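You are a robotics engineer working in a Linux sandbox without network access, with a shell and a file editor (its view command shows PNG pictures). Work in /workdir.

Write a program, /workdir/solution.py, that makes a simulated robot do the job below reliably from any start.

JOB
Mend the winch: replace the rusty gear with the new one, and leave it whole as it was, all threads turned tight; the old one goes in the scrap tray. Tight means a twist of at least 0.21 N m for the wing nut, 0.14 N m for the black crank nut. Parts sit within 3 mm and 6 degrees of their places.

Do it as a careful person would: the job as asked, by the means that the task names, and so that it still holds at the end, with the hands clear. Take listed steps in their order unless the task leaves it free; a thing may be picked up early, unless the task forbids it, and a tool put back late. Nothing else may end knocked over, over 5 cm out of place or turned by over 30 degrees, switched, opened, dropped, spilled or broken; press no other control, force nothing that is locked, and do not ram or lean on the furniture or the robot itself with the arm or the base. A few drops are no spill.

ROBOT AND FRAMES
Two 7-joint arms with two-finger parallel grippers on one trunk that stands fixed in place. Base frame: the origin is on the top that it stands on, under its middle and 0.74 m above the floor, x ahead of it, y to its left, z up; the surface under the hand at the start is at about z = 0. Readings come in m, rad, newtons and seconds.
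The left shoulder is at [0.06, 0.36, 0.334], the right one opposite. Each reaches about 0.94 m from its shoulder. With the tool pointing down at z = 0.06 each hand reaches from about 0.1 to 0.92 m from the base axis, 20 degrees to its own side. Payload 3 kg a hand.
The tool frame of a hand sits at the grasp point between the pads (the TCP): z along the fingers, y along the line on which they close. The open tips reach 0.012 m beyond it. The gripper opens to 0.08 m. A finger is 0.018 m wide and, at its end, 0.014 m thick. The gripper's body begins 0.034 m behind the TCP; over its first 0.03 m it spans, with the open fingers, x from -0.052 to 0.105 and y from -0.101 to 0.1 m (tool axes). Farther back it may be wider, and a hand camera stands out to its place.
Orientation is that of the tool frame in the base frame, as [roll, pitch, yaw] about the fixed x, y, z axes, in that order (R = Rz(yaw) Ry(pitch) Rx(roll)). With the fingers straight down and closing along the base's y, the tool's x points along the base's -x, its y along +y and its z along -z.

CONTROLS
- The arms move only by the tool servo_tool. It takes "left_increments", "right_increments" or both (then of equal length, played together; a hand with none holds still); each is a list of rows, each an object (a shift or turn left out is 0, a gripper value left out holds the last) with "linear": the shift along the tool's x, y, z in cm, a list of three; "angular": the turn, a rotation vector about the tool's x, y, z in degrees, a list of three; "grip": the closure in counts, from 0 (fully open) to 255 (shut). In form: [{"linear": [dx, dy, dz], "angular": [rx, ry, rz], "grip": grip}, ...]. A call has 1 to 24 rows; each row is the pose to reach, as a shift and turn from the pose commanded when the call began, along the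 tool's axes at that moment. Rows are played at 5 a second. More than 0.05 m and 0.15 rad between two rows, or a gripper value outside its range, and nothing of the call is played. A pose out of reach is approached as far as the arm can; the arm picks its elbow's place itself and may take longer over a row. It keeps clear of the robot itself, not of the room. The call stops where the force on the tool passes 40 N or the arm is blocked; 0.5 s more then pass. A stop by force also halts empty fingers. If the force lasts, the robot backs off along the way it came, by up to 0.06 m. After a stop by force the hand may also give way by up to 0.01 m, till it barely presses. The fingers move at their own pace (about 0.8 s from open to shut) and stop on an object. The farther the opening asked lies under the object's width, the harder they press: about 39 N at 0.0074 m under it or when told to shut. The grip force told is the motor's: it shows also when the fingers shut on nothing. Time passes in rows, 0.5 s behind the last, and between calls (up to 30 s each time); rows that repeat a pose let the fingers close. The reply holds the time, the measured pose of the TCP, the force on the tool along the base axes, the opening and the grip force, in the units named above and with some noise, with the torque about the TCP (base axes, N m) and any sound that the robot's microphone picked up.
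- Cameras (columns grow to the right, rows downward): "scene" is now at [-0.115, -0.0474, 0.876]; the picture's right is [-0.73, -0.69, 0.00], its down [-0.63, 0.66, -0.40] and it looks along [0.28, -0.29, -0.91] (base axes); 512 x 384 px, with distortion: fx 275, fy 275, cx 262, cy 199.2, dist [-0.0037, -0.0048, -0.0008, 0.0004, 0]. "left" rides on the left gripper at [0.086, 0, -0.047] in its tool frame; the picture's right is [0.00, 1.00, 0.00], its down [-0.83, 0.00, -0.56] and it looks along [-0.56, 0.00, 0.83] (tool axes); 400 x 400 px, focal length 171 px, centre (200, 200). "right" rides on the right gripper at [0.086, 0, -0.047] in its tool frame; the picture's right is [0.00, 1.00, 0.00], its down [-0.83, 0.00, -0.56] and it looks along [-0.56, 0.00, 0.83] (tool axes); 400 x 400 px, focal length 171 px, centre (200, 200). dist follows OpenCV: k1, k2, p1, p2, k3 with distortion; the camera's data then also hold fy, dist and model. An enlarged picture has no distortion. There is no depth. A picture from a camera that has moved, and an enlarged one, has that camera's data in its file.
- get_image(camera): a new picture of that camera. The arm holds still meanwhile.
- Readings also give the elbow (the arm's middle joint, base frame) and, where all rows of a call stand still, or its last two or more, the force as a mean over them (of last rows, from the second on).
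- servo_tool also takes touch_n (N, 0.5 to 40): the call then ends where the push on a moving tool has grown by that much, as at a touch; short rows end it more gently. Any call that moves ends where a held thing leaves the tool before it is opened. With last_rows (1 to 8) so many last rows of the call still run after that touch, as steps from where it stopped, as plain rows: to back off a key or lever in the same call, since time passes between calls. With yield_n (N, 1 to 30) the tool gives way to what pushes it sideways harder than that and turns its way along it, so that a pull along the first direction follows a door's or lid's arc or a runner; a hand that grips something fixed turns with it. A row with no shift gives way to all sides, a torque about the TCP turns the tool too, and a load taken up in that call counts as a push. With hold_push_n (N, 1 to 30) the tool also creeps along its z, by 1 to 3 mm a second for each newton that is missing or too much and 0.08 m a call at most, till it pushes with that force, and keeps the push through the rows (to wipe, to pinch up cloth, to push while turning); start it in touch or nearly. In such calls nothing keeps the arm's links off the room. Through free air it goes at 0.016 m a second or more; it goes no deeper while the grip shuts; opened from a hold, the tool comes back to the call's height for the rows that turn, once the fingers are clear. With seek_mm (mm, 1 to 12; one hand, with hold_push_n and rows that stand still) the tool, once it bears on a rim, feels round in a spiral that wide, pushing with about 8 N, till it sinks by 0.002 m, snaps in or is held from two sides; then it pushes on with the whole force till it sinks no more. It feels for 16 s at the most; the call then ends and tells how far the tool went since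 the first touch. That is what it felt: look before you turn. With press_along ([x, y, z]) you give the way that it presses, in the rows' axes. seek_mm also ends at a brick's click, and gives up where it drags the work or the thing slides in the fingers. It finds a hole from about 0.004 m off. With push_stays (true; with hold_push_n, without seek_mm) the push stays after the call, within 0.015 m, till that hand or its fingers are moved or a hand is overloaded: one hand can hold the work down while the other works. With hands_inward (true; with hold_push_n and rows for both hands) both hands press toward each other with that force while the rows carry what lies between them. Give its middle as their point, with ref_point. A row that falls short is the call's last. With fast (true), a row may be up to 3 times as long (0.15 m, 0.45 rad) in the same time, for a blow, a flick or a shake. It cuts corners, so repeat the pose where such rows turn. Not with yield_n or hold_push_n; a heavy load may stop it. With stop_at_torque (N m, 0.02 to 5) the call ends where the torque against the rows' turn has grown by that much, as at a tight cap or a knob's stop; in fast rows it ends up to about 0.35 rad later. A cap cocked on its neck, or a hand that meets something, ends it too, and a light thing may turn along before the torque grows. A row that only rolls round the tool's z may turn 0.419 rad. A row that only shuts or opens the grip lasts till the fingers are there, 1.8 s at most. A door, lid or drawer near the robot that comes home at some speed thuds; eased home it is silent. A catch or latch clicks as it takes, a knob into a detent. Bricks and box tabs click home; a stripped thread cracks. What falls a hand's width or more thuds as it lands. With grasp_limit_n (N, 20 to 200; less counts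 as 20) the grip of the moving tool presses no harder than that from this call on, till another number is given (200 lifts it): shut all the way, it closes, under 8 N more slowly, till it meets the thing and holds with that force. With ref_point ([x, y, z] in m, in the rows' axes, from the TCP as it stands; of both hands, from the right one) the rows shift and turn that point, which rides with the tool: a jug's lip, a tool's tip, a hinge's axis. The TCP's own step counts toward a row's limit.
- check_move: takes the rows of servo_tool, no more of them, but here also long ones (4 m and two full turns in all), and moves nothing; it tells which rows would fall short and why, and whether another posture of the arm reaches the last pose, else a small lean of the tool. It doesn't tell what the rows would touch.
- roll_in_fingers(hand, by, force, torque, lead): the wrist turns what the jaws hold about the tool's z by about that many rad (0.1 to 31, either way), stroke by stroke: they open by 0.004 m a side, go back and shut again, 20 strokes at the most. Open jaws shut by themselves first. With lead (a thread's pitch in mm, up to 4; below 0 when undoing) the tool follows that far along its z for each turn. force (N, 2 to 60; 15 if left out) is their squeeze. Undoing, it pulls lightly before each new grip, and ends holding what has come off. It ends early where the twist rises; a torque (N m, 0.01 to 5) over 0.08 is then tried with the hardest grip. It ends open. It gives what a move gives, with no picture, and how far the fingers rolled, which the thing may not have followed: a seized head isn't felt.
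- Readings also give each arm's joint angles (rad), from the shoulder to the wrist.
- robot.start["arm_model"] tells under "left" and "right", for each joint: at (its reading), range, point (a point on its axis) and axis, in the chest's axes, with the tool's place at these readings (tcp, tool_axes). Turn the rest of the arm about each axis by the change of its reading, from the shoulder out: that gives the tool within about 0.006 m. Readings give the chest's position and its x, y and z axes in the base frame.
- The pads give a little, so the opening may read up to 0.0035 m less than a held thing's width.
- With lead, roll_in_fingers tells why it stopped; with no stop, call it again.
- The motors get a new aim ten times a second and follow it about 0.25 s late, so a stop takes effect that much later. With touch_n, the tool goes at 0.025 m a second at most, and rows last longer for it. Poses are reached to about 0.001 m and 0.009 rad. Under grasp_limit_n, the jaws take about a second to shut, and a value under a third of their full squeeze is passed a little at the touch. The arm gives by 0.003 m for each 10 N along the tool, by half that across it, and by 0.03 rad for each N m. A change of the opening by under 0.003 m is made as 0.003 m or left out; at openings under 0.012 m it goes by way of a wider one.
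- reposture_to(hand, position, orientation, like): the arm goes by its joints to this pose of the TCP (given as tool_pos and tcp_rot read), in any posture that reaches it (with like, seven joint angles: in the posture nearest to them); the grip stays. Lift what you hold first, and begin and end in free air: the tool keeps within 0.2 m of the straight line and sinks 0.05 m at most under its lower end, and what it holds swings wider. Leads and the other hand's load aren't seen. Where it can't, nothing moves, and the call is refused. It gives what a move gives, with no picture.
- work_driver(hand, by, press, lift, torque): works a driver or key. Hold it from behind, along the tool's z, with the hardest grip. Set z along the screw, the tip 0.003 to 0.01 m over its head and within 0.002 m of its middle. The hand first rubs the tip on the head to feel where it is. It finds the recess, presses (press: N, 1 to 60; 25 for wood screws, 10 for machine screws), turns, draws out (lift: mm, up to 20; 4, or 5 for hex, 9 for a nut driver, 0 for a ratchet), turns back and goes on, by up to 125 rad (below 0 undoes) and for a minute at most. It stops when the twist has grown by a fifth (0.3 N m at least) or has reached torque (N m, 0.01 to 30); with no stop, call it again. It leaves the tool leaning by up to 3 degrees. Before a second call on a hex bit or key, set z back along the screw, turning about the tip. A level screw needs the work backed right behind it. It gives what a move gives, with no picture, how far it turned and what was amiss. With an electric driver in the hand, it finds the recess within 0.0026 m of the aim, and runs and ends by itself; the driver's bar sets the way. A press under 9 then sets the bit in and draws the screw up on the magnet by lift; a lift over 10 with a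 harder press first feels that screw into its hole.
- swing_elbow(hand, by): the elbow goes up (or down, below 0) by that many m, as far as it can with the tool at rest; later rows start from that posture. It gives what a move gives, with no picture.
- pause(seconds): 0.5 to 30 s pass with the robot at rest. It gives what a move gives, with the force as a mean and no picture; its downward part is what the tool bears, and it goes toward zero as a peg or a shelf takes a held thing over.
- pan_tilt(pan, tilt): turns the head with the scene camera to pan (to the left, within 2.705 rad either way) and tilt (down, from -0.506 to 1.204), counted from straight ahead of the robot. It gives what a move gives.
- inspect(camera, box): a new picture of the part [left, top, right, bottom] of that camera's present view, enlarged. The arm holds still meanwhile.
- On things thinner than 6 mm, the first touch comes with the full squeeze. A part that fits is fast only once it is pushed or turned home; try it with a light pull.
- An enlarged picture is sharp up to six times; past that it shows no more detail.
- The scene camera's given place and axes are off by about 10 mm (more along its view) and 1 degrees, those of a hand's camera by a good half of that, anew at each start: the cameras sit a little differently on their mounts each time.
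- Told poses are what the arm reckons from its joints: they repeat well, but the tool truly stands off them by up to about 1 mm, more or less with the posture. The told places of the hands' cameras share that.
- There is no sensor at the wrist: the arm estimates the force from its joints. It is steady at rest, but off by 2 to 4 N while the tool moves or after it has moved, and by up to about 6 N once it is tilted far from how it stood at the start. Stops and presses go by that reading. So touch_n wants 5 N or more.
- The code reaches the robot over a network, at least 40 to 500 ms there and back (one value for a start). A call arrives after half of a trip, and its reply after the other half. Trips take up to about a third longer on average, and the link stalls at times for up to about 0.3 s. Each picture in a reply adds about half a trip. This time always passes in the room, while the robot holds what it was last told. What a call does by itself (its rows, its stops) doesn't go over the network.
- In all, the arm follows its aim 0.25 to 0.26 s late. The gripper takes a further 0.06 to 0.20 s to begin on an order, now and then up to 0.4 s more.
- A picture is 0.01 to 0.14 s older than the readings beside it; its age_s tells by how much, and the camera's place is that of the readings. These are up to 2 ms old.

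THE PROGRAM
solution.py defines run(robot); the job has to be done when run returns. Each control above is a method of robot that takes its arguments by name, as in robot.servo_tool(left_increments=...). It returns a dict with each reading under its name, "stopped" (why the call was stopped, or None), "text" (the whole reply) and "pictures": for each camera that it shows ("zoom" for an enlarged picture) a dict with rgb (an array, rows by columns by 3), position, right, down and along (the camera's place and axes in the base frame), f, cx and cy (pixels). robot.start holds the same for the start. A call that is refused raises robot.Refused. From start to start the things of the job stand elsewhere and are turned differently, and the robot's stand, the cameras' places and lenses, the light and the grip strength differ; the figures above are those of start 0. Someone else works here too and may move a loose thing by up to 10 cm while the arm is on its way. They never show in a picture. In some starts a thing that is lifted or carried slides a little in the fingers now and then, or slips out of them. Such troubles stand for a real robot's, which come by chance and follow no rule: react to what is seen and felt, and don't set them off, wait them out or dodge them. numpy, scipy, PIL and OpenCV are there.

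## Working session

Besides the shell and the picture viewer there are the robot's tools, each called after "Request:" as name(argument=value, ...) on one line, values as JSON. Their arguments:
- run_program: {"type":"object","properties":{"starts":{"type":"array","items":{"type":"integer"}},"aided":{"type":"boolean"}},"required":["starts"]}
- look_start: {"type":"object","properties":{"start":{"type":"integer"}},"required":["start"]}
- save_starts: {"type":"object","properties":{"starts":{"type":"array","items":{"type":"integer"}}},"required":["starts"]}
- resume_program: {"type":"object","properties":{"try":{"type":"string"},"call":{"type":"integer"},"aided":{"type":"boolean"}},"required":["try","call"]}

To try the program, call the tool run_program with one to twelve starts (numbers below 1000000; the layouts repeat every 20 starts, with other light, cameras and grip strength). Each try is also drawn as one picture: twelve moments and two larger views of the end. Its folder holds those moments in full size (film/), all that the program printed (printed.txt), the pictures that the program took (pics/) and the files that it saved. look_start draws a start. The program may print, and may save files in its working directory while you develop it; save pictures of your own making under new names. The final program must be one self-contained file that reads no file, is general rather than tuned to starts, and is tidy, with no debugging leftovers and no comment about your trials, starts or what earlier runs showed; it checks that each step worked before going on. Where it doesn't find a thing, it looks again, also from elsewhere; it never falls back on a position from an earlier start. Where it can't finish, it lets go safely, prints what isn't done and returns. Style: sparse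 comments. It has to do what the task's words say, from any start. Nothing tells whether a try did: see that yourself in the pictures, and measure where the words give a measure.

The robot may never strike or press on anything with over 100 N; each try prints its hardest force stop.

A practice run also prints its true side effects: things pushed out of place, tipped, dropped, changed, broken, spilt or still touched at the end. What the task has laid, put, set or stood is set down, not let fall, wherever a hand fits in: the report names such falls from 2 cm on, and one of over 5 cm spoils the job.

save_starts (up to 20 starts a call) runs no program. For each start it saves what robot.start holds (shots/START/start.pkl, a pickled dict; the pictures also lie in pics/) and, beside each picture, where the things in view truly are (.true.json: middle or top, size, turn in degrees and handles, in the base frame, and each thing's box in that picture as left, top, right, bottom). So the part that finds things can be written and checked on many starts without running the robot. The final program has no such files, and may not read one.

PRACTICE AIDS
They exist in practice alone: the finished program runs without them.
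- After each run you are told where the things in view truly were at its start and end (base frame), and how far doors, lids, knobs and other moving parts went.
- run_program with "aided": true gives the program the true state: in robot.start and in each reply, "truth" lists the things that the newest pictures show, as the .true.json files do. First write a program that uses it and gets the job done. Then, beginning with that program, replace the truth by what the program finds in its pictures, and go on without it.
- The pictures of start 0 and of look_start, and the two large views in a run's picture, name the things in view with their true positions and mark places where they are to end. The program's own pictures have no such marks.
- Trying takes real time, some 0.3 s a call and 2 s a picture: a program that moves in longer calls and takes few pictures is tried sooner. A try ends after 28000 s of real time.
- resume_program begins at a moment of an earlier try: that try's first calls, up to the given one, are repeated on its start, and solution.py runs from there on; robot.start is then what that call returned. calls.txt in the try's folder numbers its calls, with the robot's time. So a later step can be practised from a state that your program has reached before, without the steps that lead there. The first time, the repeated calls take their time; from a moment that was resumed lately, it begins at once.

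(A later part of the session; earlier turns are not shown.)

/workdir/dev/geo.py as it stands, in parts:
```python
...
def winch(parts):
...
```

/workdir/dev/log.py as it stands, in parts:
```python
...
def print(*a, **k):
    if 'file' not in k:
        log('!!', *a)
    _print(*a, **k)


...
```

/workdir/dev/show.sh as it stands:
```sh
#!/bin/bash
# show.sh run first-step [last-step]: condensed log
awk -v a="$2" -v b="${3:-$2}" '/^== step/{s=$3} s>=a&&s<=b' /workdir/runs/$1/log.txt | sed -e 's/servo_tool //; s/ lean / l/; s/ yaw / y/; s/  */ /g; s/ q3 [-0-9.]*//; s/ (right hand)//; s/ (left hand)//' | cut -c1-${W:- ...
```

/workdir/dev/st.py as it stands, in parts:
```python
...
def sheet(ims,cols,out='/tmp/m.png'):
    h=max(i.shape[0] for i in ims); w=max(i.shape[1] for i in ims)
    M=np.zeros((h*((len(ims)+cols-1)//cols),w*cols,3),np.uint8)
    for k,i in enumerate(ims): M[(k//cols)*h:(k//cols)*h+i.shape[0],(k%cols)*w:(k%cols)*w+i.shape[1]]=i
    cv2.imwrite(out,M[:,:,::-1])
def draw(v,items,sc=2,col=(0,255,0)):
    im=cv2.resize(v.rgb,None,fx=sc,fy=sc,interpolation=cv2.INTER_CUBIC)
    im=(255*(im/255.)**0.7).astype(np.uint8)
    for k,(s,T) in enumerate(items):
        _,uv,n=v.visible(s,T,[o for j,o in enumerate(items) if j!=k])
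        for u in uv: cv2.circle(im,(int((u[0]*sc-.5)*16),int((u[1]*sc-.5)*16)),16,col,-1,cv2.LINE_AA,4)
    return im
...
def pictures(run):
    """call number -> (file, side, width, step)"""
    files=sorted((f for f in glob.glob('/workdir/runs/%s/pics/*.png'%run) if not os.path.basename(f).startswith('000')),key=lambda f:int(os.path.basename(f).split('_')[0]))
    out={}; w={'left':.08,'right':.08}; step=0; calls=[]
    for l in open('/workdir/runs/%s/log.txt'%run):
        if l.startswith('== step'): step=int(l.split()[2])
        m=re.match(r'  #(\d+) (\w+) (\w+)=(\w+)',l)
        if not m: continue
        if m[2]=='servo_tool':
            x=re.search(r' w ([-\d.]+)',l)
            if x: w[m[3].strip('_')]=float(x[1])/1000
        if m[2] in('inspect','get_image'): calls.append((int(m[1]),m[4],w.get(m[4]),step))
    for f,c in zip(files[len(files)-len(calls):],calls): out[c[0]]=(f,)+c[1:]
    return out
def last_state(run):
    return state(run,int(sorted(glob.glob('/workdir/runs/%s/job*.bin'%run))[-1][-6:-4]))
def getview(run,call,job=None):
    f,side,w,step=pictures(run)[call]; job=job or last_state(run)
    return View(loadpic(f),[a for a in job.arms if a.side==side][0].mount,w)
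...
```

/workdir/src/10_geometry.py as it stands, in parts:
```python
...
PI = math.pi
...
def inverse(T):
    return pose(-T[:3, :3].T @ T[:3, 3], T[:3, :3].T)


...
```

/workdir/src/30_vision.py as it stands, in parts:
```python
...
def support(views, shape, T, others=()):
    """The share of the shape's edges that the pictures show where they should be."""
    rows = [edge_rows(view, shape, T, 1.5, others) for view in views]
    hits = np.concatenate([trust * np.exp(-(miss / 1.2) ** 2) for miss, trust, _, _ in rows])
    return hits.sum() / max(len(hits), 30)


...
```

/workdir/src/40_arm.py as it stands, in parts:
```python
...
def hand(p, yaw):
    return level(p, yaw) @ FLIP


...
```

View /workdir/start0/pics/000_scene.png

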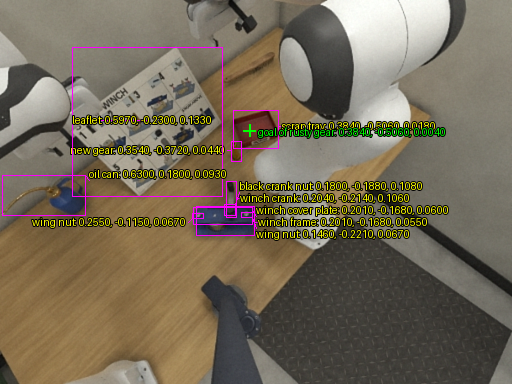

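```bash
cd /workdir; W=230 dev/show.sh 022_start10 9 11
```

```text
== step 9 scrap after call 179
 > choose rusty gear 
 #180 check_move right=21 right hand would fall short: row 18, 19, 20, 21 (row 18: the arm would meet the robot's body; short by 0.024 m and 0.035 rad; another posture of the arm reaches
 #181 check_move right=21 right hand would fall short: row 19, 20, 21 (row 19: joint 4 at its end (1 is at the shoulder); short by 0.032 m and 0.052 rad; another posture of the arm reach
 #182 check_move right=21 right hand would fall short: row 18, 19, 20, 21 (row 18: the arm would meet the robot's body; short by 0.024 m and 0.052 rad; another posture of the arm reaches
 #183 check_move right=21 right hand would fall short: row 19, 20, 21 (row 19: joint 4 at its end (1 is at the shoulder); short by 0.032 m and 0.07 rad; another posture of the arm reache
 #184 check_move right=21 right hand would fall short: row 18, 19, 20, 21 (row 18: joint 4 at its end (1 is at the shoulder); short by 0.004 m and 0.017 rad; another posture of the arm r
 #185 check_move right=21 right hand would fall short: row 19, 20, 21 (row 19: joint 4 at its end (1 is at the shoulder); short by 0.031 m and 0.157 rad; another posture of the arm reach
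 #186 check_move right=21 right hand would fall short: row 18, 19, 20, 21 (row 18: joint 4 at its end (1 is at the shoulder); short by 0.005 m and 0.017 rad; another posture of the arm r
 #187 check_move right=21 right hand would fall short: row 19, 20, 21 (row 19: joint 4 at its end (1 is at the shoulder); short by 0.031 m and 0.192 rad; another posture of the arm reach
 plan None
 > park rusty gear 
 > choose rusty gear 
 plan ('right', '[0.0 0.0 85.0] y90.0 l0.0', '[470.0 0.0 0.0] yaw -90.0 lean 0.0')
 > grasp right rusty gear 
 #188 right=3 t428 [389.9 269.3 135.1] y90.3 l0.5 f[ 1. -0. -2.] tq 0.12 w 69.9 q7 -0.12
 #189 right=8 t430 [365.8 39.6 135.1] y68.7 l0.2 f[ 0. 0. -2.] tq 0.13 w 34.9 q7 0.13
 #190 inspect camer=right box=[99, 77, 360, 338]
 match n792 [339.0 49.4 0.0] y-21.1 l0.0 q 0.84 (0.2s)
 > trace_fitted rusty gear
 match n228 [366.1 39.0 12.0] y-20.5 l0.0 q 0.79 (0.0s)
 #191 right=1 t432 [365.6 39.3 135.1] y69.4 l0.3 f[ 0. 0. -2.] tq 0.07 w 34.9 q7 0.12
 #192 right=8 touch=8 t434 [366.4 39.2 97.1] y69.4 l0.1 f[-0. -0. -2.] tq 0.01 w 34.9 q7 0.20
 #193 right=1 t435 [366.3 39.2 97.0] y69.4 l0.1 f[-0. -1. -2.] tq 0.01 w 16.9 q7 0.20
 > lift right rusty gear
 #194 right=22 touch=12 t440 [366.5 38.5 206.1] y69.3 l0.1 f[ 1. -0. -4.] tq -0.11 w 16.9 q7 -0.07
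 > set_down right 
 #195 right=10 t443 [469.8 -0.3 100.6] y0.0 l0.3 f[ 0. -0. -4.] tq -0.01 w 16.9 q7 1.10
 #196 inspect camer=right box=[101, 169, 294, 362]
 T rusty gear [0.469, 0.0, 0.058] y-90.0 t0 z0.015
 > trace_held right 
 hold [0.1 0.9 85.1] y90.0 l0.3 q 0.66 change [0.61 0.09 0.12] [ 0.06 -0.39 0.03] world [469.6 0.0 15.5] yaw -90.0 lean 0.5
 #197 right=1 t444 [470.5 -0.4 99.7] y-0.3 l0.4 f[ 0. -0. -4.] tq 0.02 w 16.9 q7 1.09
 #198 right=4 touch=6 t446 [471.2 -0.2 85.2] y0.2 l0.3 f[ 1. 1. -3.] tq 0.11 w 16.9 q7 1.11 STOP row 4: touch; line
 T rusty gear [0.47, 0.0, 0.044] y-90.0 t0 z0.0
 #199 right=1 t447 [471.3 -0.2 85.4] y0.2 l0.3 f[ 1. 1. -1.] tq 0.15 w 34.9 q7 1.11
 #200 right=1 t448 [471.2 -1.0 114.9] y0.2 l0.3 f[ 0. 1. -2.] tq -0.03 w 34.9 q7 1.06
 > choose rusty gear 
 plan ('right', '[0.0 0.0 85.0] y-90.0 l34.4', '[157.2 -178.5 4.0] yaw 156.1 lean 0.0')
 > grasp right rusty gear 
 #201 right=1 t449 [470.8 -0.3 135.2] y0.3 l0.3 f[ 1. -0. -2.] tq -0.05 w 34.9 q7 1.02
 #202 right=24 t455 [470.6 -0.3 134.9] y173.5 l33.2 f[ 0. -1. -0.] tq 0.05 w 34.9 q7 -1.06
 #203 right=1 t456 [470.4 0.0 134.9] y-179.7 l34.6 f[ 1. -0. -0.] tq 0.02 w 34.9 q7 -1.08
 #204 inspect camer=right box=[147, 213, 250, 316]
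 match n228 [469.7 -0.0 0.0] y-89.8 l0.0 q 0.62 (0.1s)
 #205 right=1 t457 [470.3 0.0 134.8] y-179.9 l34.5 f[ 1. -0. -0.] tq 0.03 w 34.9 q7 -1.08
 #206 right=10 touch=8 t460 [469.8 0.2 85.2] y-179.9 l34.5 f[-0. 0. 1.] tq 0.09 w 34.9 q7 -0.98
 #207 right=1 t461 [469.3 0.1 85.0] y-179.7 l34.4 f[ 0. -0. 1.] tq 0.05 w 21.3 q7 -0.99
!! the fingers missed the rusty gear
 > recover
 #208 right=1 t462 [469.3 0.1 85.0] y-179.7 l34.4 f[0. 0. 0.] tq 0.07 w 27.3 q7 -0.99
 #209 right=2 t463 [469.4 -0.7 134.5] y-179.7 l34.4 f[ 0. 0. -1.] tq -0.14 w 27.3 q7 -1.09
 > choose rusty gear 
 plan ('right', '[0.0 0.0 85.0] y-90.0 l34.4', '[157.2 -178.5 4.0] yaw 156.1 lean 0.0')
 > grasp right rusty gear 
 #210 right=1 t465 [470.3 -0.7 135.1] y-179.9 l34.5 f[ 0. 0. -1.] tq -0.01 w 35.3 q7 -1.08
 #211 inspect camer=right box=[146, 213, 249, 316]
 match n228 [469.7 0.1 0.0] y-89.6 l0.0 q 0.62 (0.1s)
 #212 right=1 t466 [470.1 -0.6 135.1] y-179.4 l34.5 f[ 0. 0. -1.] tq -0.06 w 35.3 q7 -1.09
 #213 right=11 touch=8 t469 [469.1 1.0 85.2] y-179.4 l34.5 f[-1. -0. 0.] tq 0.17 w 35.3 q7 -0.98
 #214 right=1 t470 [470.1 0.7 85.2] y-179.9 l34.5 f[-2. -0. 0.] tq 0.15 w 19.7 q7 -0.98
 > lift right rusty gear
 #215 right=3 touch=12 t471 [470.1 0.6 97.2] y-180.0 l34.5 f[-1. 0. -3.] tq 0.04 w 19.7 q7 -1.00
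 > set_down right 
 #216 right=17 t476 [157.0 -178.6 130.4] y66.1 l34.6 f[ 0. -1. -3.] tq 0.19 w 19.9 q7 -0.35
 #217 inspect camer=right box=[120, 221, 275, 376]
 T rusty gear [0.155, -0.181, 0.089] y179.0 t3 z0.045
 > trace_held right 
 match n228 [156.7 -179.0 45.1] y155.9 l2.6 q 0.41 (0.2s)
 hold [-0.3 -4.3 85.2] y-89.8 l37.2 q 0.41 change [3.79 0.27 2.84] [ 0.08 -2.7 0.21] world [156.7 -179.0 45.1] yaw 155.9 lean 2.6
 #218 right=1 t477 [159.3 -174.2 130.5] y66.4 l36.8 f[ 0. -1. -3.] tq 0.11 w 19.9 q7 -0.32
 #219 right=1 t478 [159.4 -173.9 109.2] y66.4 l37.3 f[ 0. -0. -3.] tq 0.25 w 19.9 q7 -0.24
 #220 right=6 touch=6 t480 [158.8 -175.3 88.6] y66.3 l36.8 f[ 1. 0. -3.] tq 0.21 w 19.9 q7 -0.12 STOP row 6: touch; line
 T rusty gear [0.156, -0.179, 0.049] y179.0 t0 z0.005
 #221 right=1 t481 [158.9 -175.1 88.7] y66.3 l36.8 f[ 1. 0. -2.] tq 0.19 w 34.9 q7 -0.12
 #222 right=1 t482 [159.6 -174.8 118.2] y66.4 l37.1 f[ 1. -1. -2.] tq 0.14 w 34.9 q7 -0.29
== step 10 put_on new gear after call 222
 > choose new gear 
 plan ('right', '[0.0 0.0 85.0] y30.0 l0.0', '[366.1 39.0 12.0] yaw 38.8 lean 0.0')
 > grasp right new gear 
 #223 right=1 t483 [158.2 -175.1 134.9] y66.3 l36.8 f[ 0. -1. -3.] tq 0.18 w 34.9 q7 -0.34
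 #224 right=11 t486 [476.0 -262.3 134.8] y62.6 l0.3 f[-0. -1. -2.] tq 0.07 w 34.9 q7 -0.83
 #225 inspect camer=right box=[132, 147, 265, 280]
 T rusty gear [0.156, -0.179, 0.048] y179.0 t0 z0.004
 match n228 [476.0 -262.5 -0.0] y30.1 l0.0 q 0.73 (0.1s)
 #226 right=1 t488 [475.4 -263.2 134.7] y59.8 l0.2 f[ 0. 0. -2.] tq 0.09 w 34.9 q7 -0.78
 #227 right=10 touch=8 t490 [476.0 -262.6 85.5] y60.5 l0.2 f[-1. -1. -2.] tq 0.05 w 34.9 q7 -0.55
 #228 right=1 t492 [475.9 -262.9 85.3] y60.4 l0.1 f[-0. -1. -2.] tq 0.05 w 16.9 q7 -0.54
 > lift right new gear
 #229 right=3 touch=12 t493 [475.7 -263.1 97.1] y60.4 l0.1 f[-0. -1. -4.] tq 0.04 w 16.9 q7 -0.59
 #230 right=13 t496 [365.0 38.1 204.9] y69.1 l0.3 f[ 1. -1. -4.] tq 0.05 w 16.9 q7 -0.20
 > align new gear 0.1020
 #231 inspect camer=right box=[108, 116, 335, 343]
 T new gear [0.364, 0.039, 0.163] y-21.0 t0 z0.119
 > trace_held right 
 match n228 [360.0 24.1 117.1] y39.1 l14.7 q 0.37 (0.2s)
 hold [-6.9 -4.0 88.7] y30.0 l14.6 q 0.37 change [-6.45 -0.01 5.21] [-0.01 14.68 -0. ] world [360.0 24.1 117.1] yaw 39.1 lean 14.7
!! the new gear sits badly in the fingers
 > recover
 > choose new gear 
 plan ('right', '[-6.9 -4.0 88.7] y30.0 l14.6', '[366.1 39.0 12.0] yaw 38.8 lean 0.0')
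 #232 right=1 t498 [364.8 38.1 210.1] y69.1 l0.2 f[ 0. 0. -4.] tq 0.11 w 16.9 q7 -0.22
 #233 right=2 t499 [363.2 31.2 206.9] y68.4 l14.7 f[-0. 0. -3.] tq -0.08 w 16.9 q7 -0.55
 > align new gear 0.1020
 #234 inspect camer=right box=[96, 73, 352, 329]
 T new gear [0.367, 0.042, 0.167] y-22.0 t15 z0.121
 > trace_held right 
 match n228 [371.0 52.5 124.9] y38.3 l14.4 q 0.76 (0.2s)
 hold [-1.2 -1.0 85.1] y30.0 l0.3 q 0.76 change [ 6.42 0.28 -3.65] [ 0.16 -14.33 0.02] world [371.0 52.5 124.9] yaw 38.3 lean 14.4
 match n564 [339.7 49.5 0.0] y-21.1 l0.0 q 0.86 (0.1s)
 #235 right=2 t501 [366.4 37.5 207.0] y68.6 l0.1 f[ 1. -0. -3.] tq 0.07 w 16.9 q7 -0.19
 #236 right=1 t502 [365.8 37.7 199.1] y68.7 l0.1 f[ 1. 0. -3.] tq 0.13 w 16.9 q7 -0.17
 #237 inspect camer=right box=[107, 116, 335, 344]
 T new gear [0.366, 0.038, 0.158] y-22.0 t0 z0.114
 > trace_held right 
 hold [-1.0 -1.0 85.1] y30.0 l0.3 q 0.76 change [ 0.16 0.16 -0.02] [ 0.08 -0.1 0. ] world [366.1 39.0 114.0] yaw 38.7 lean 0.1
 match n564 [339.3 49.3 0.0] y-21.1 l0.0 q 0.87 (0.1s)
 #238 right=22 touch=6 t508 [366.9 38.2 97.3] y68.7 l0.1 f[ 0. -2. -2.] tq 0.10 w 16.9 q7 0.12 STOP row 22: touch; line
 T new gear [0.366, 0.039, 0.056] y-22.0 t0 z0.012
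 #239 right=1 t509 [367.0 38.2 97.3] y68.7 l0.1 f[ 1. -2. -2.] tq 0.11 w 34.9 q7 0.12
 #240 right=2 t510 [367.0 37.6 126.9] y68.7 l0.1 f[ 1. -0. -2.] tq 0.12 w 34.9 q7 0.04
== step 11 put_on cover plate after call 240
 > choose cover plate 
 plan ('right', '[-30.0 0.0 15.5] y180.0 l0.0', '[339.3 49.3 54.0] yaw -21.1 lean 0.0')
 > grasp right cover plate 
 #241 right=1 t511 [367.0 37.7 135.2] y68.8 l0.1 f[ 2. -1. -2.] tq -0.01 w 34.9 q7 0.02
 #242 right=8 t513 [390.3 271.1 134.7] y90.0 l0.2 f[-0. 0. -1.] tq -0.12 w 69.9 q7 -0.15
 #243 inspect camer=right box=[76, 0, 319, 243]
 match n1074 [389.9 240.0 0.0] y-90.0 l0.0 q 0.83 (0.3s)
 #244 right=1 t514 [390.3 269.9 134.7] y90.0 l0.2 f[-0. 0. -1.] tq 0.00 w 69.9 q7 -0.15
 #245 right=4 t516 [390.2 270.6 40.7] y90.0 l0.2 f[-1. -0. -2.] tq 0.18 w 69.9 q7 -0.12
 #246 inspect camer=right box=[12, 0, 383, 371]
 match n1074 [389.3 240.4 0.1] y-90.1 l0.0 q 0.75 (0.3s)
 #247 right=1 t518 [390.2 270.2 40.4] y90.0 l0.2 f[-1. -0. -3.] tq 0.18 w 69.9 q7 -0.12
 #248 right=6 touch=8 t519 [389.5 270.6 15.5] y90.0 l0.2 f[-0. -1. -2.] tq -0.01 w 69.9 q7 -0.12
 #249 right=1 t521 [389.5 270.6 15.7] y90.0 l0.2 f[-0. -0. -2.] tq 0.01 w 51.8 q7 -0.11
 > lift right cover plate
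 #250 right=3 touch=12 t522 [388.8 271.2 27.4] y90.0 l0.2 f[ 0. 0. -5.] tq 0.06 w 51.8 q7 -0.12
 #251 right=11 t525 [311.2 60.2 134.7] y158.8 l0.5 f[ 1. 0. -4.] tq 0.01 w 51.8 q7 -1.21
 > align cover plate 0.0600
 #252 inspect camer=right box=[7, 0, 382, 375]
 T winch cover plate [0.339, 0.049, 0.125] y-21.0 t1 z0.118
 > trace_held right 
 hold [-30.3 -0.1 15.5] y180.0 l0.2 q 0.72 change [ 0.08 -0.09 -0.22] [ 0.01 -0.35 -0.04] world [339.3 49.3 118.9] yaw -21.2 lean 0.7
 match n792 [331.3 41.3 0.0] y-22.7 l0.0 q 0.00 (0.1s)
 match n792 [367.1 25.4 -0.0] y-47.7 l0.0 q 0.37 (0.2s)
!! the winch is not where it was
 > recover
 > find right winch
!! Not done: the winch is lost
!! steps 11
```

```bash
cd /workdir; W=230 dev/show.sh 022_start5 6 7 | tail -75
```

```text
 #120 right=5 touch=6 t281 [167.4 123.9 24.4] y119.6 l0.8 f[ 0. -1. 1.] tq -0.02 w 2.4 q7 -0.24 STOP row 5: touch; line
 T wing nut [0.343, 0.271, 0.067] y-95.0 t0 z0.058 & [0.168, 0.123, 0.01] y-60.0 t1 z0.0
 #121 right=1 t282 [167.4 123.8 24.4] y119.6 l0.8 f[ 0. -1. 1.] tq -0.03 w 14.4 q7 -0.24
 #122 right=1 t282 [166.6 123.4 54.1] y119.7 l1.0 f[ 1. -1. -2.] tq -0.10 w 14.4 q7 -0.30
== step 7 take_off wing nut after call 122
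 > grasp right wing nut 
 #123 right=3 t284 [166.8 123.4 134.7] y119.6 l1.0 f[ 0. -0. -1.] tq -0.28 w 14.4 q7 -0.49
 #124 right=8 t286 [343.7 271.6 134.5] y85.6 l0.1 f[ 1. -2. -0.] tq -0.15 w 14.4 q7 -0.13
 #125 inspect camer=right box=[64, 0, 320, 256]
 T wing nut [0.343, 0.271, 0.067] y-95.0 t0 z0.058 & [0.168, 0.123, 0.01] y-60.0 t0 z0.0
 match n2164 [337.1 195.4 -0.0] y-95.0 l0.0 q 0.78 (0.2s)
 > trace_fitted wing nut
 match n298 [343.7 271.1 58.0] y-94.5 l0.0 q 0.86 (0.1s)
 #126 right=1 t288 [343.1 271.2 134.5] y85.6 l0.2 f[ 0. -2. -0.] tq 0.00 w 14.4 q7 -0.12
 #127 right=11 touch=8 t290 [343.6 271.3 81.5] y85.6 l0.3 f[-2. -1. 0.] tq 0.13 w 14.4 q7 -0.11
 #128 right=1 t292 [343.1 271.4 82.6] y85.5 l0.3 f[-2. 0. 3.] tq -0.22 w 2.3 q7 -0.10
 #129 right=8 t294 [343.0 270.7 83.3] y-113.3 l0.2 f[ 0. -4. 3.] tq -0.14 w 2.3 q7 -2.71
 #130 right=14 t298 [343.3 271.6 83.1] y66.5 l0.2 f[ 0. -2. -1.] tq 0.03 w 2.3 q7 0.18
 #131 right=8 t300 [342.7 270.8 83.4] y-113.4 l0.1 f[1. 0. 1.] tq 0.08 w 2.3 q7 -2.70
 #132 right=14 t304 [343.5 271.7 83.2] y66.4 l0.3 f[ 0. -1. -1.] tq -0.01 w 2.3 q7 0.20
 #133 right=8 t306 [343.2 270.7 83.6] y-113.0 l0.1 f[-1. -4. -0.] tq 0.02 w 2.4 q7 -2.70
 #134 right=14 t311 [343.1 271.6 83.7] y66.6 l0.4 f[ 1. -1. 0.] tq 0.02 w 2.3 q7 0.19
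 #135 right=8 t313 [343.0 271.1 84.2] y-113.2 l0.1 f[ 1. -5. 2.] tq -0.05 w 2.3 q7 -2.71
 #136 right=14 t317 [343.3 271.9 83.7] y66.7 l0.5 f[ 0. -1. -0.] tq 0.08 w 2.4 q7 0.19
 #137 right=8 t319 [343.1 270.7 84.3] y-113.2 l0.2 f[-1. -4. -1.] tq 0.11 w 2.4 q7 -2.70
 #138 right=14 t323 [343.6 271.5 85.0] y66.4 l0.3 f[ 1. -3. -0.] tq -0.06 w 2.3 q7 0.20
 #139 right=8 t326 [343.1 270.7 85.4] y-113.2 l0.1 f[ 0. -4. -1.] tq 0.06 w 2.3 q7 -2.70
 #140 right=14 t330 [343.6 271.6 85.7] y66.5 l0.5 f[ 1. -2. 0.] tq -0.01 w 2.3 q7 0.20
 #141 right=8 t332 [343.1 270.7 86.3] y-113.2 l0.3 f[-1. -5. -0.] tq 0.03 w 2.3 q7 -2.70
 #142 right=14 t336 [343.1 271.1 85.5] y66.6 l0.3 f[ 0. -1. 2.] tq -0.01 w 2.3 q7 0.21
 #143 right=8 t338 [343.2 271.2 86.0] y-113.5 l0.2 f[-0. 0. -0.] tq -0.05 w 2.3 q7 -2.69
 #144 right=14 t342 [343.3 271.3 86.1] y66.5 l0.3 f[ 2. -0. -1.] tq 0.06 w 2.3 q7 0.21
 #145 right=8 t344 [343.2 270.8 86.6] y-113.3 l0.2 f[-0. -4. 1.] tq -0.10 w 2.3 q7 -2.69
 #146 right=14 t349 [343.0 270.7 86.4] y66.4 l0.4 f[ 0. -1. -0.] tq -0.06 w 2.4 q7 0.21
 #147 right=8 t351 [343.3 271.8 86.8] y-113.4 l0.2 f[ 0. -2. -0.] tq 0.10 w 2.4 q7 -2.69
 #148 right=14 t355 [343.2 271.3 87.0] y66.4 l0.4 f[ 0. -0. 0.] tq 0.03 w 2.3 q7 0.21
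 #149 right=8 t357 [343.4 271.1 87.6] y-113.4 l0.0 f[ 0. -1. 0.] tq -0.03 w 2.3 q7 -2.69
 #150 right=2 t358 [343.4 271.1 87.6] y-113.4 l0.0 f[ 2. 2. -6.] tq 0.00 w 2.3 q7 -2.69
 #151 right=1 t359 [343.4 271.1 87.6] y-113.4 l0.0 f[ 1. -1. 0.] tq 0.00 w 2.3 q7 -2.69
 #152 right=14 t363 [343.5 271.4 87.9] y66.6 l0.3 f[ 2. -2. 0.] tq 0.08 w 2.3 q7 0.22
 #153 right=8 t366 [343.3 270.7 88.1] y-113.3 l0.2 f[ 1. -3. -0.] tq 0.11 w 2.3 q7 -2.69
 #154 right=2 t366 [343.3 270.7 88.1] y-113.4 l0.3 f[ 1. -2. -8.] tq 0.11 w 2.3 q7 -2.69
 #155 right=1 t367 [343.3 270.7 88.1] y-113.4 l0.3 f[ 0. -6. -1.] tq 0.10 w 2.3 q7 -2.69
 #156 right=14 t372 [343.4 271.2 88.5] y66.6 l0.4 f[ 1. -1. 1.] tq -0.03 w 2.3 q7 0.22
 #157 right=8 t374 [343.1 271.1 88.6] y-113.4 l0.2 f[ 1. 0. -1.] tq 0.09 w 2.3 q7 -2.69
 #158 right=2 t375 [343.0 271.1 91.8] y-113.6 l0.3 f[-0. -1. -2.] tq -0.28 w 2.3 q7 -2.69
 #159 right=2 t376 [343.2 271.2 93.7] y-113.6 l0.3 f[ 1. -0. -2.] tq -0.26 w 2.3 q7 -2.69
 > lift right wing nut
 #160 right=3 touch=12 t377 [343.9 271.0 105.9] y-113.6 l0.3 f[-1. -1. -2.] tq -0.24 w 2.3 q7 -2.69
 > park wing nut 
 > choose wing nut 
 #161 check_move right=21 every row is in reach
 T winch frame [0.337, 0.196, 0.055] y-95.0 t0 z0.0
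 T wing nut [0.344, 0.271, 0.091] y66.0 t0 z0.081 & [0.168, 0.123, 0.01] y-60.0 t0 z0.0
 plan ('right', '[0.0 0.0 24.0] y0.0 l0.0', '[230.0 160.0 0.0] yaw 0.0 lean 0.0')
 > set_down right 
 #162 right=24 t383 [263.6 193.1 91.5] y72.6 l0.1 f[ 2. -1. -2.] tq -0.10 w 2.3 q7 0.25
 #163 right=10 t386 [229.4 160.8 39.6] y0.2 l0.1 f[ 0. 1. -0.] tq -0.05 w 2.3 q7 1.45
 #164 inspect camer=right box=[137, 208, 244, 315]
 T wing nut [0.229, 0.161, 0.024] y-180.0 t0 z0.015 & [0.168, 0.123, 0.01] y-60.0 t0 z0.0
 > trace_held right 
 match n298 [237.4 160.8 21.1] y0.3 l30.5 q 0.56 (0.2s)
 hold [2.5 0.0 20.0] y-0.1 l30.6 q 0.56 change [ 4.2 -0.03 -2.21] [ -0.02 -30.63 -0.09] world [237.4 160.8 21.1] yaw 0.3 lean 30.5
 #165 right=5 t388 [231.6 160.9 40.6] y-0.3 l30.8 f[-2. -1. -0.] tq -0.16 w 2.3 q7 0.97
 #166 right=6 touch=6 t389 [231.7 160.2 37.9] y-0.1 l30.2 f[-2. -1. 2.] tq -0.25 w 2.3 q7 0.97 STOP row 3: touch; line
 T winch cover plate [0.337, 0.195, 0.06] y-95.0 t1 z0.054
 T wing nut [0.224, 0.16, 0.025] y180.0 t30 z0.008 & [0.168, 0.123, 0.01] y-60.0 t0 z0.0
!! the wing nut met something before it stood
 > recover
 > park wing nut 
 > choose wing nut 
 #167 check_move right=21 right hand would fall short: row 16, 17, 18, 19, 20, 21 (row 16: the arm would meet the other arm; short by 0.008 m and 0.122 rad; another posture of the arm re
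 plan None
!! Not done: there is no way to put the wing nut aside
!! steps 7
```

```bash
cd /workdir; cat > /tmp/a.py <<'E'
import sys; sys.path.insert(0,'/workdir/dev')
from st import *
ims=[]
def nominal(part,hold): return inverse(hold)
j=last_state('022_start5'); v=getview('022_start5',164,j); p=j.wings[1]
T=v.tool@inverse(hand(p.grip,0)); print(support([v],p.shape,T)); ims.append(draw(v,[(p.shape,T)],1.5))
j=last_state('022_start10'); v=getview('022_start10',231,j); p=j.new
T=v.tool@inverse(hand(p.grip,PI/6)); print(support([v],p.shape,T)); ims.append(draw(v,[(p.shape,T)],1.5))
v=getview('022_start10',237,j); T=v.tool@inverse(hand(p.grip,PI/6)); print(support([v],p.shape,T)); ims.append(draw(v,[(p.shape,T)],1.5))
v=getview('022_start10',252,j); p=j.plate; T=v.tool@inverse(hand(p.grip,PI)); print(support([v],p.shape,T)); ims.append(draw(v,[(p.shape,T),(j.winch.shape,j.winch.pose)],1.5))
sheet(ims,2)
E
python3 /tmp/a.py
```

```text
0.40615390998162243
0.6436037967730709
0.6599811638047084
0.6487822125213818
```

View /tmp/m.png

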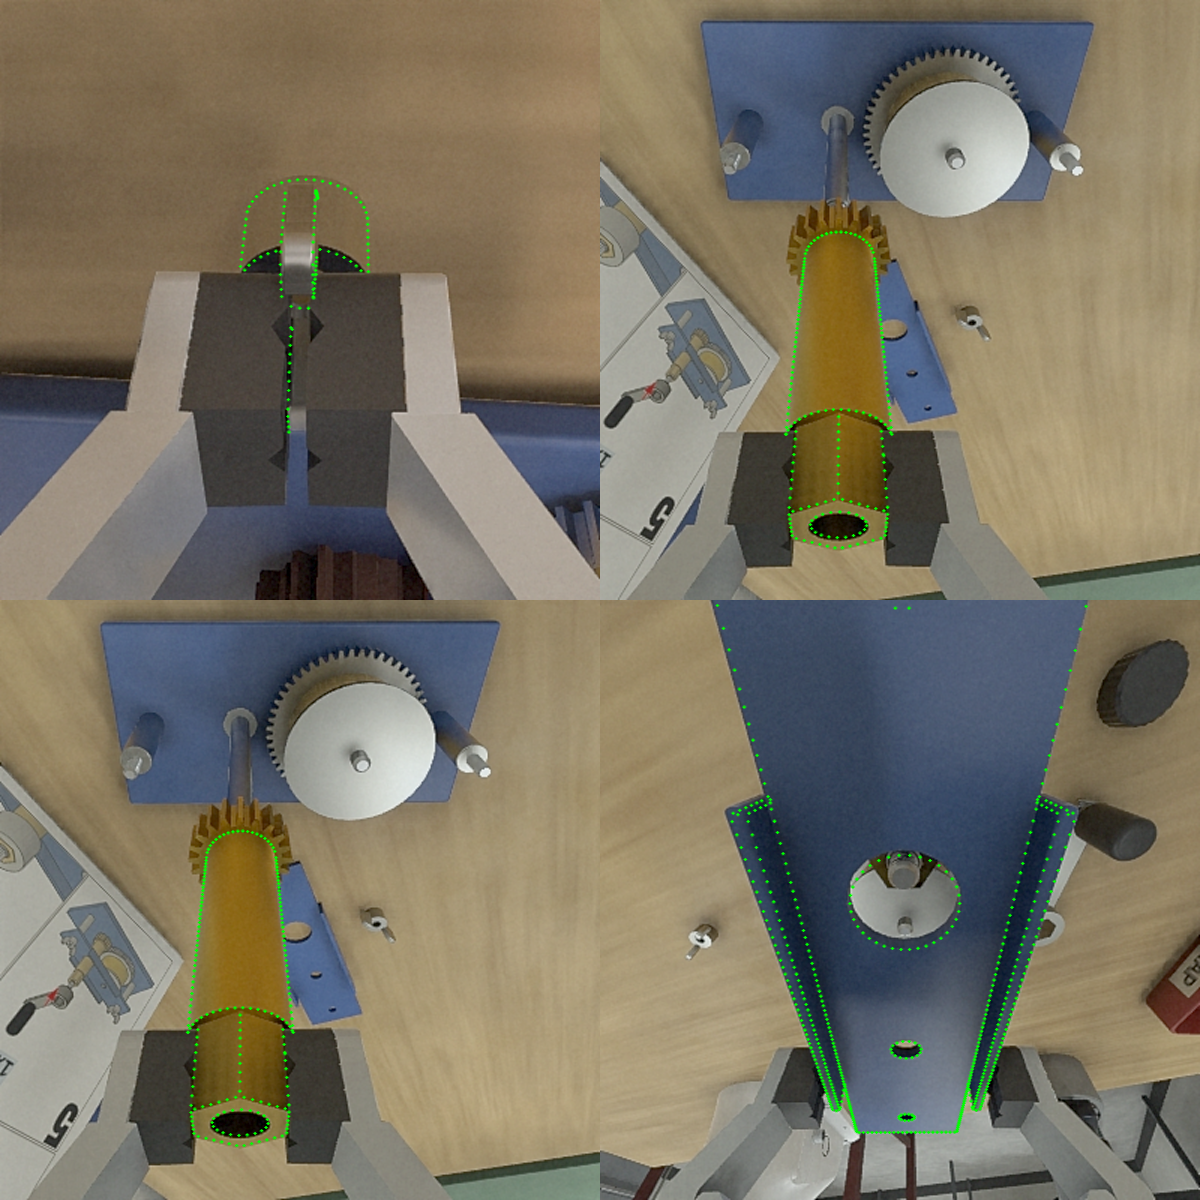

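```bash
cd /workdir; awk '/^== step/{s=$3} s>=6&&s<=7' runs/022_start12/log.txt | sed -e 's/servo_tool //; s/  */ /g' | cut -c1-260 | grep -n -B7 -A6 "STOP" | head -70
```

```text
13- #82 right=1 t180 [257.0 -62.8 82.0] yaw 103.5 lean 0.2 f[-0. 1. 3.] tq 0.08 w 2.5 q3 0.81 q7 -0.60
14- #83 right=2 t181 [257.6 -62.3 82.1] yaw 145.5 lean 0.3 f[2. 0. 2.] tq -0.09 w 2.5 q3 0.92 q7 -1.28
15- #84 right=14 t186 [257.2 -61.9 82.8] yaw -34.4 lean 0.1 f[0. 4. 2.] tq -0.18 w 2.5 q3 0.79 q7 1.78
16- #85 right=8 t188 [253.6 -60.7 83.4] yaw 145.8 lean 0.4 f[-10. 4. 7.] tq -0.11 w 2.2 q3 1.26 q7 -0.89
17- #86 right=14 t192 [256.5 -63.2 82.5] yaw -34.7 lean 0.2 f[-1. 0. 3.] tq 0.02 w 2.5 q3 0.98 q7 1.89
18- #87 right=8 t194 [254.2 -62.3 83.2] yaw 146.1 lean 0.1 f[-5. 1. 4.] tq -0.13 w 2.5 q3 1.33 q7 -0.75
19- #88 right=14 t198 [256.1 -63.9 82.5] yaw -34.6 lean 0.3 f[-4. -3. 3.] tq -0.03 w 2.5 q3 1.02 q7 1.89
20: #89 right=8 t200 [255.9 -63.9 82.5] yaw -3.9 lean 0.1 f[-3. -3. 4.] tq -0.15 w 2.5 q3 1.12 q7 1.46 STOP row 3 (right hand): the force on the tool passed its limit at 50 N (the readings are from after the stop); the commanded pose is now the measured one 
21- T winch frame [0.238, 0.01, 0.055] y-77.0 t0 z0.0
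22- T winch cover plate [0.238, 0.01, 0.06] y-77.0 t0 z0.054
23- T wing nut [0.22, 0.084, 0.067] y-77.0 t0 z0.058 & [0.255, -0.064, 0.069] y-4.0 t0 z0.059
24- T rusty gear [0.245, -0.018, 0.056] y-76.0 t0 z0.012
25-!! the hand was stopped on the wing nut
26- > recover
--
34- match n298 [255.1 -63.4 59.6] yaw 147.3 lean 0.1 q 0.52 (0.1s)
35- match n298 [255.1 -63.4 59.6] yaw 176.0 lean 0.1 q 0.84 (0.1s)
36- #94 right=5 t205 [255.1 -63.2 134.9] yaw -3.9 lean 0.1 f[-1. 0. 2.] tq -0.06 w 13.9 q3 1.96 q7 1.49 
37- #95 right=11 touch=8 t208 [255.8 -63.7 83.3] yaw -4.1 lean 0.1 f[0. 0. 1.] tq -0.09 w 13.9 q3 1.07 q7 1.39 
38- #96 right=1 t209 [255.9 -64.0 83.2] yaw -4.1 lean 0.1 f[-0. -1. 2.] tq -0.10 w 2.5 q3 1.07 q7 1.39 
39- #97 right=7 t211 [254.9 -64.0 83.8] yaw 145.9 lean 0.3 f[-5. 1. 2.] tq -0.08 w 2.5 q3 1.34 q7 -0.76 
40- #98 right=14 t215 [255.1 -64.5 83.1] yaw -34.5 lean 0.3 f[-2. -2. 2.] tq 0.05 w 2.5 q3 1.04 q7 1.90 
41: #99 right=8 t217 [255.5 -64.2 83.4] yaw 88.1 lean 0.2 f[-2. -1. 1.] tq -0.34 w 2.5 q3 1.30 q7 0.18 STOP row 7 (right hand): the force on the tool passed its limit at 45 N (the readings are from after the stop); the commanded pose is now the measured one 
42- T winch frame [0.238, 0.009, 0.055] y-77.0 t0 z0.0
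43- T winch cover plate [0.238, 0.009, 0.06] y-77.0 t0 z0.054
44- T wing nut [0.221, 0.083, 0.067] y-77.0 t0 z0.058 & [0.256, -0.065, 0.069] y-92.0 t0 z0.06
45- T rusty gear [0.245, -0.019, 0.056] y-76.0 t0 z0.012
46-!! the hand was stopped on the wing nut
47- > recover
--
91- #133 inspect camer=right box=[146, 195, 265, 314]
92- T wing nut [0.221, 0.083, 0.067] y-77.0 t0 z0.058 & [0.35, 0.0, 0.025] y0.0 t0 z0.015
93- T rusty gear [0.244, -0.02, 0.056] y-77.0 t0 z0.012
94- > trace_held right 
95- match n298 [357.8 -0.3 20.3] yaw 179.8 lean 5.8 q 0.17 (0.2s)
96- hold [0.0 0.0 24.0] yaw 0.0 lean 0.0 q 0.13 change [0. 0. 0.] [0. 0. 0.] world [349.8 -0.3 14.6] yaw 179.8 lean 0.4
97- #134 right=1 t303 [349.6 -0.2 39.0] yaw 179.8 lean 0.4 f[-1. 1. 1.] tq 0.03 w 2.5 q3 2.60 q7 -2.76 
98: #135 right=5 touch=6 t305 [350.6 0.3 23.7] yaw -179.7 lean 0.3 f[ 0. -0. 3.] tq -0.05 w 2.5 q3 2.56 q7 -2.89 STOP row 5 (right hand): touch; line 
99- T wing nut [0.221, 0.083, 0.067] y-77.0 t0 z0.058 & [0.351, 0.0, 0.01] y0.0 t0 z0.0
100- #136 right=1 t306 [350.6 0.2 23.6] yaw -179.7 lean 0.3 f[0. 0. 2.] tq -0.05 w 14.3 q3 2.56 q7 -2.89 
101- #137 right=1 t307 [349.9 -0.8 53.5] yaw -179.7 lean 0.3 f[-0. 2. 0.] tq -0.07 w 14.3 q3 2.46 q7 -2.81 
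102-== step 7 take_off wing nut after call 137
103- > grasp right wing nut 
104- #138 right=3 t308 [350.1 -0.5 134.7] yaw -179.7 lean 0.3 f[-2. -0. 1.] tq -0.11 w 14.3 q3 2.09 q7 -2.54 
--
153- T winch cover plate [0.237, 0.007, 0.06] y-77.0 t0 z0.054
154- T wing nut [0.29, 0.159, 0.025] y30.0 t0 z0.015
155- T rusty gear [0.244, -0.021, 0.056] y-76.0 t0 z0.012
156- > trace_held right 
157- match n298 [274.9 151.2 15.9] yaw -150.0 lean 32.0 q 0.23 (0.2s)
158- hold [0.0 0.0 24.0] yaw 0.0 lean 0.0 q 0.23 change [0. 0. 0.] [0. 0. 0.] world [289.7 159.9 15.6] yaw -149.9 lean 0.3
159- #178 right=1 t404 [289.7 159.7 39.6] yaw -149.8 lean 0.3 f[-2. 2. 0.] tq -0.10 w 2.5 q3 2.58 q7 -2.97 
160: #179 right=5 touch=6 t405 [290.4 159.6 24.2] yaw -150.2 lean 0.2 f[-1. 1. 1.] tq 0.02 w 2.5 q3 2.55 q7 -3.02 STOP row 5 (right hand): touch; line 
161- T wing nut [0.29, 0.159, 0.01] y30.0 t0 z0.0
162- #180 right=1 t406 [290.4 159.6 24.1] yaw -150.2 lean 0.2 f[-1. 1. 0.] tq 0.01 w 14.3 q3 2.55 q7 -3.02 
163- #181 right=1 t407 [290.2 159.6 54.2] yaw -150.3 lean 0.2 f[1. 2. 0.] tq -0.15 w 14.3 q3 2.50 q7 -2.98 
```

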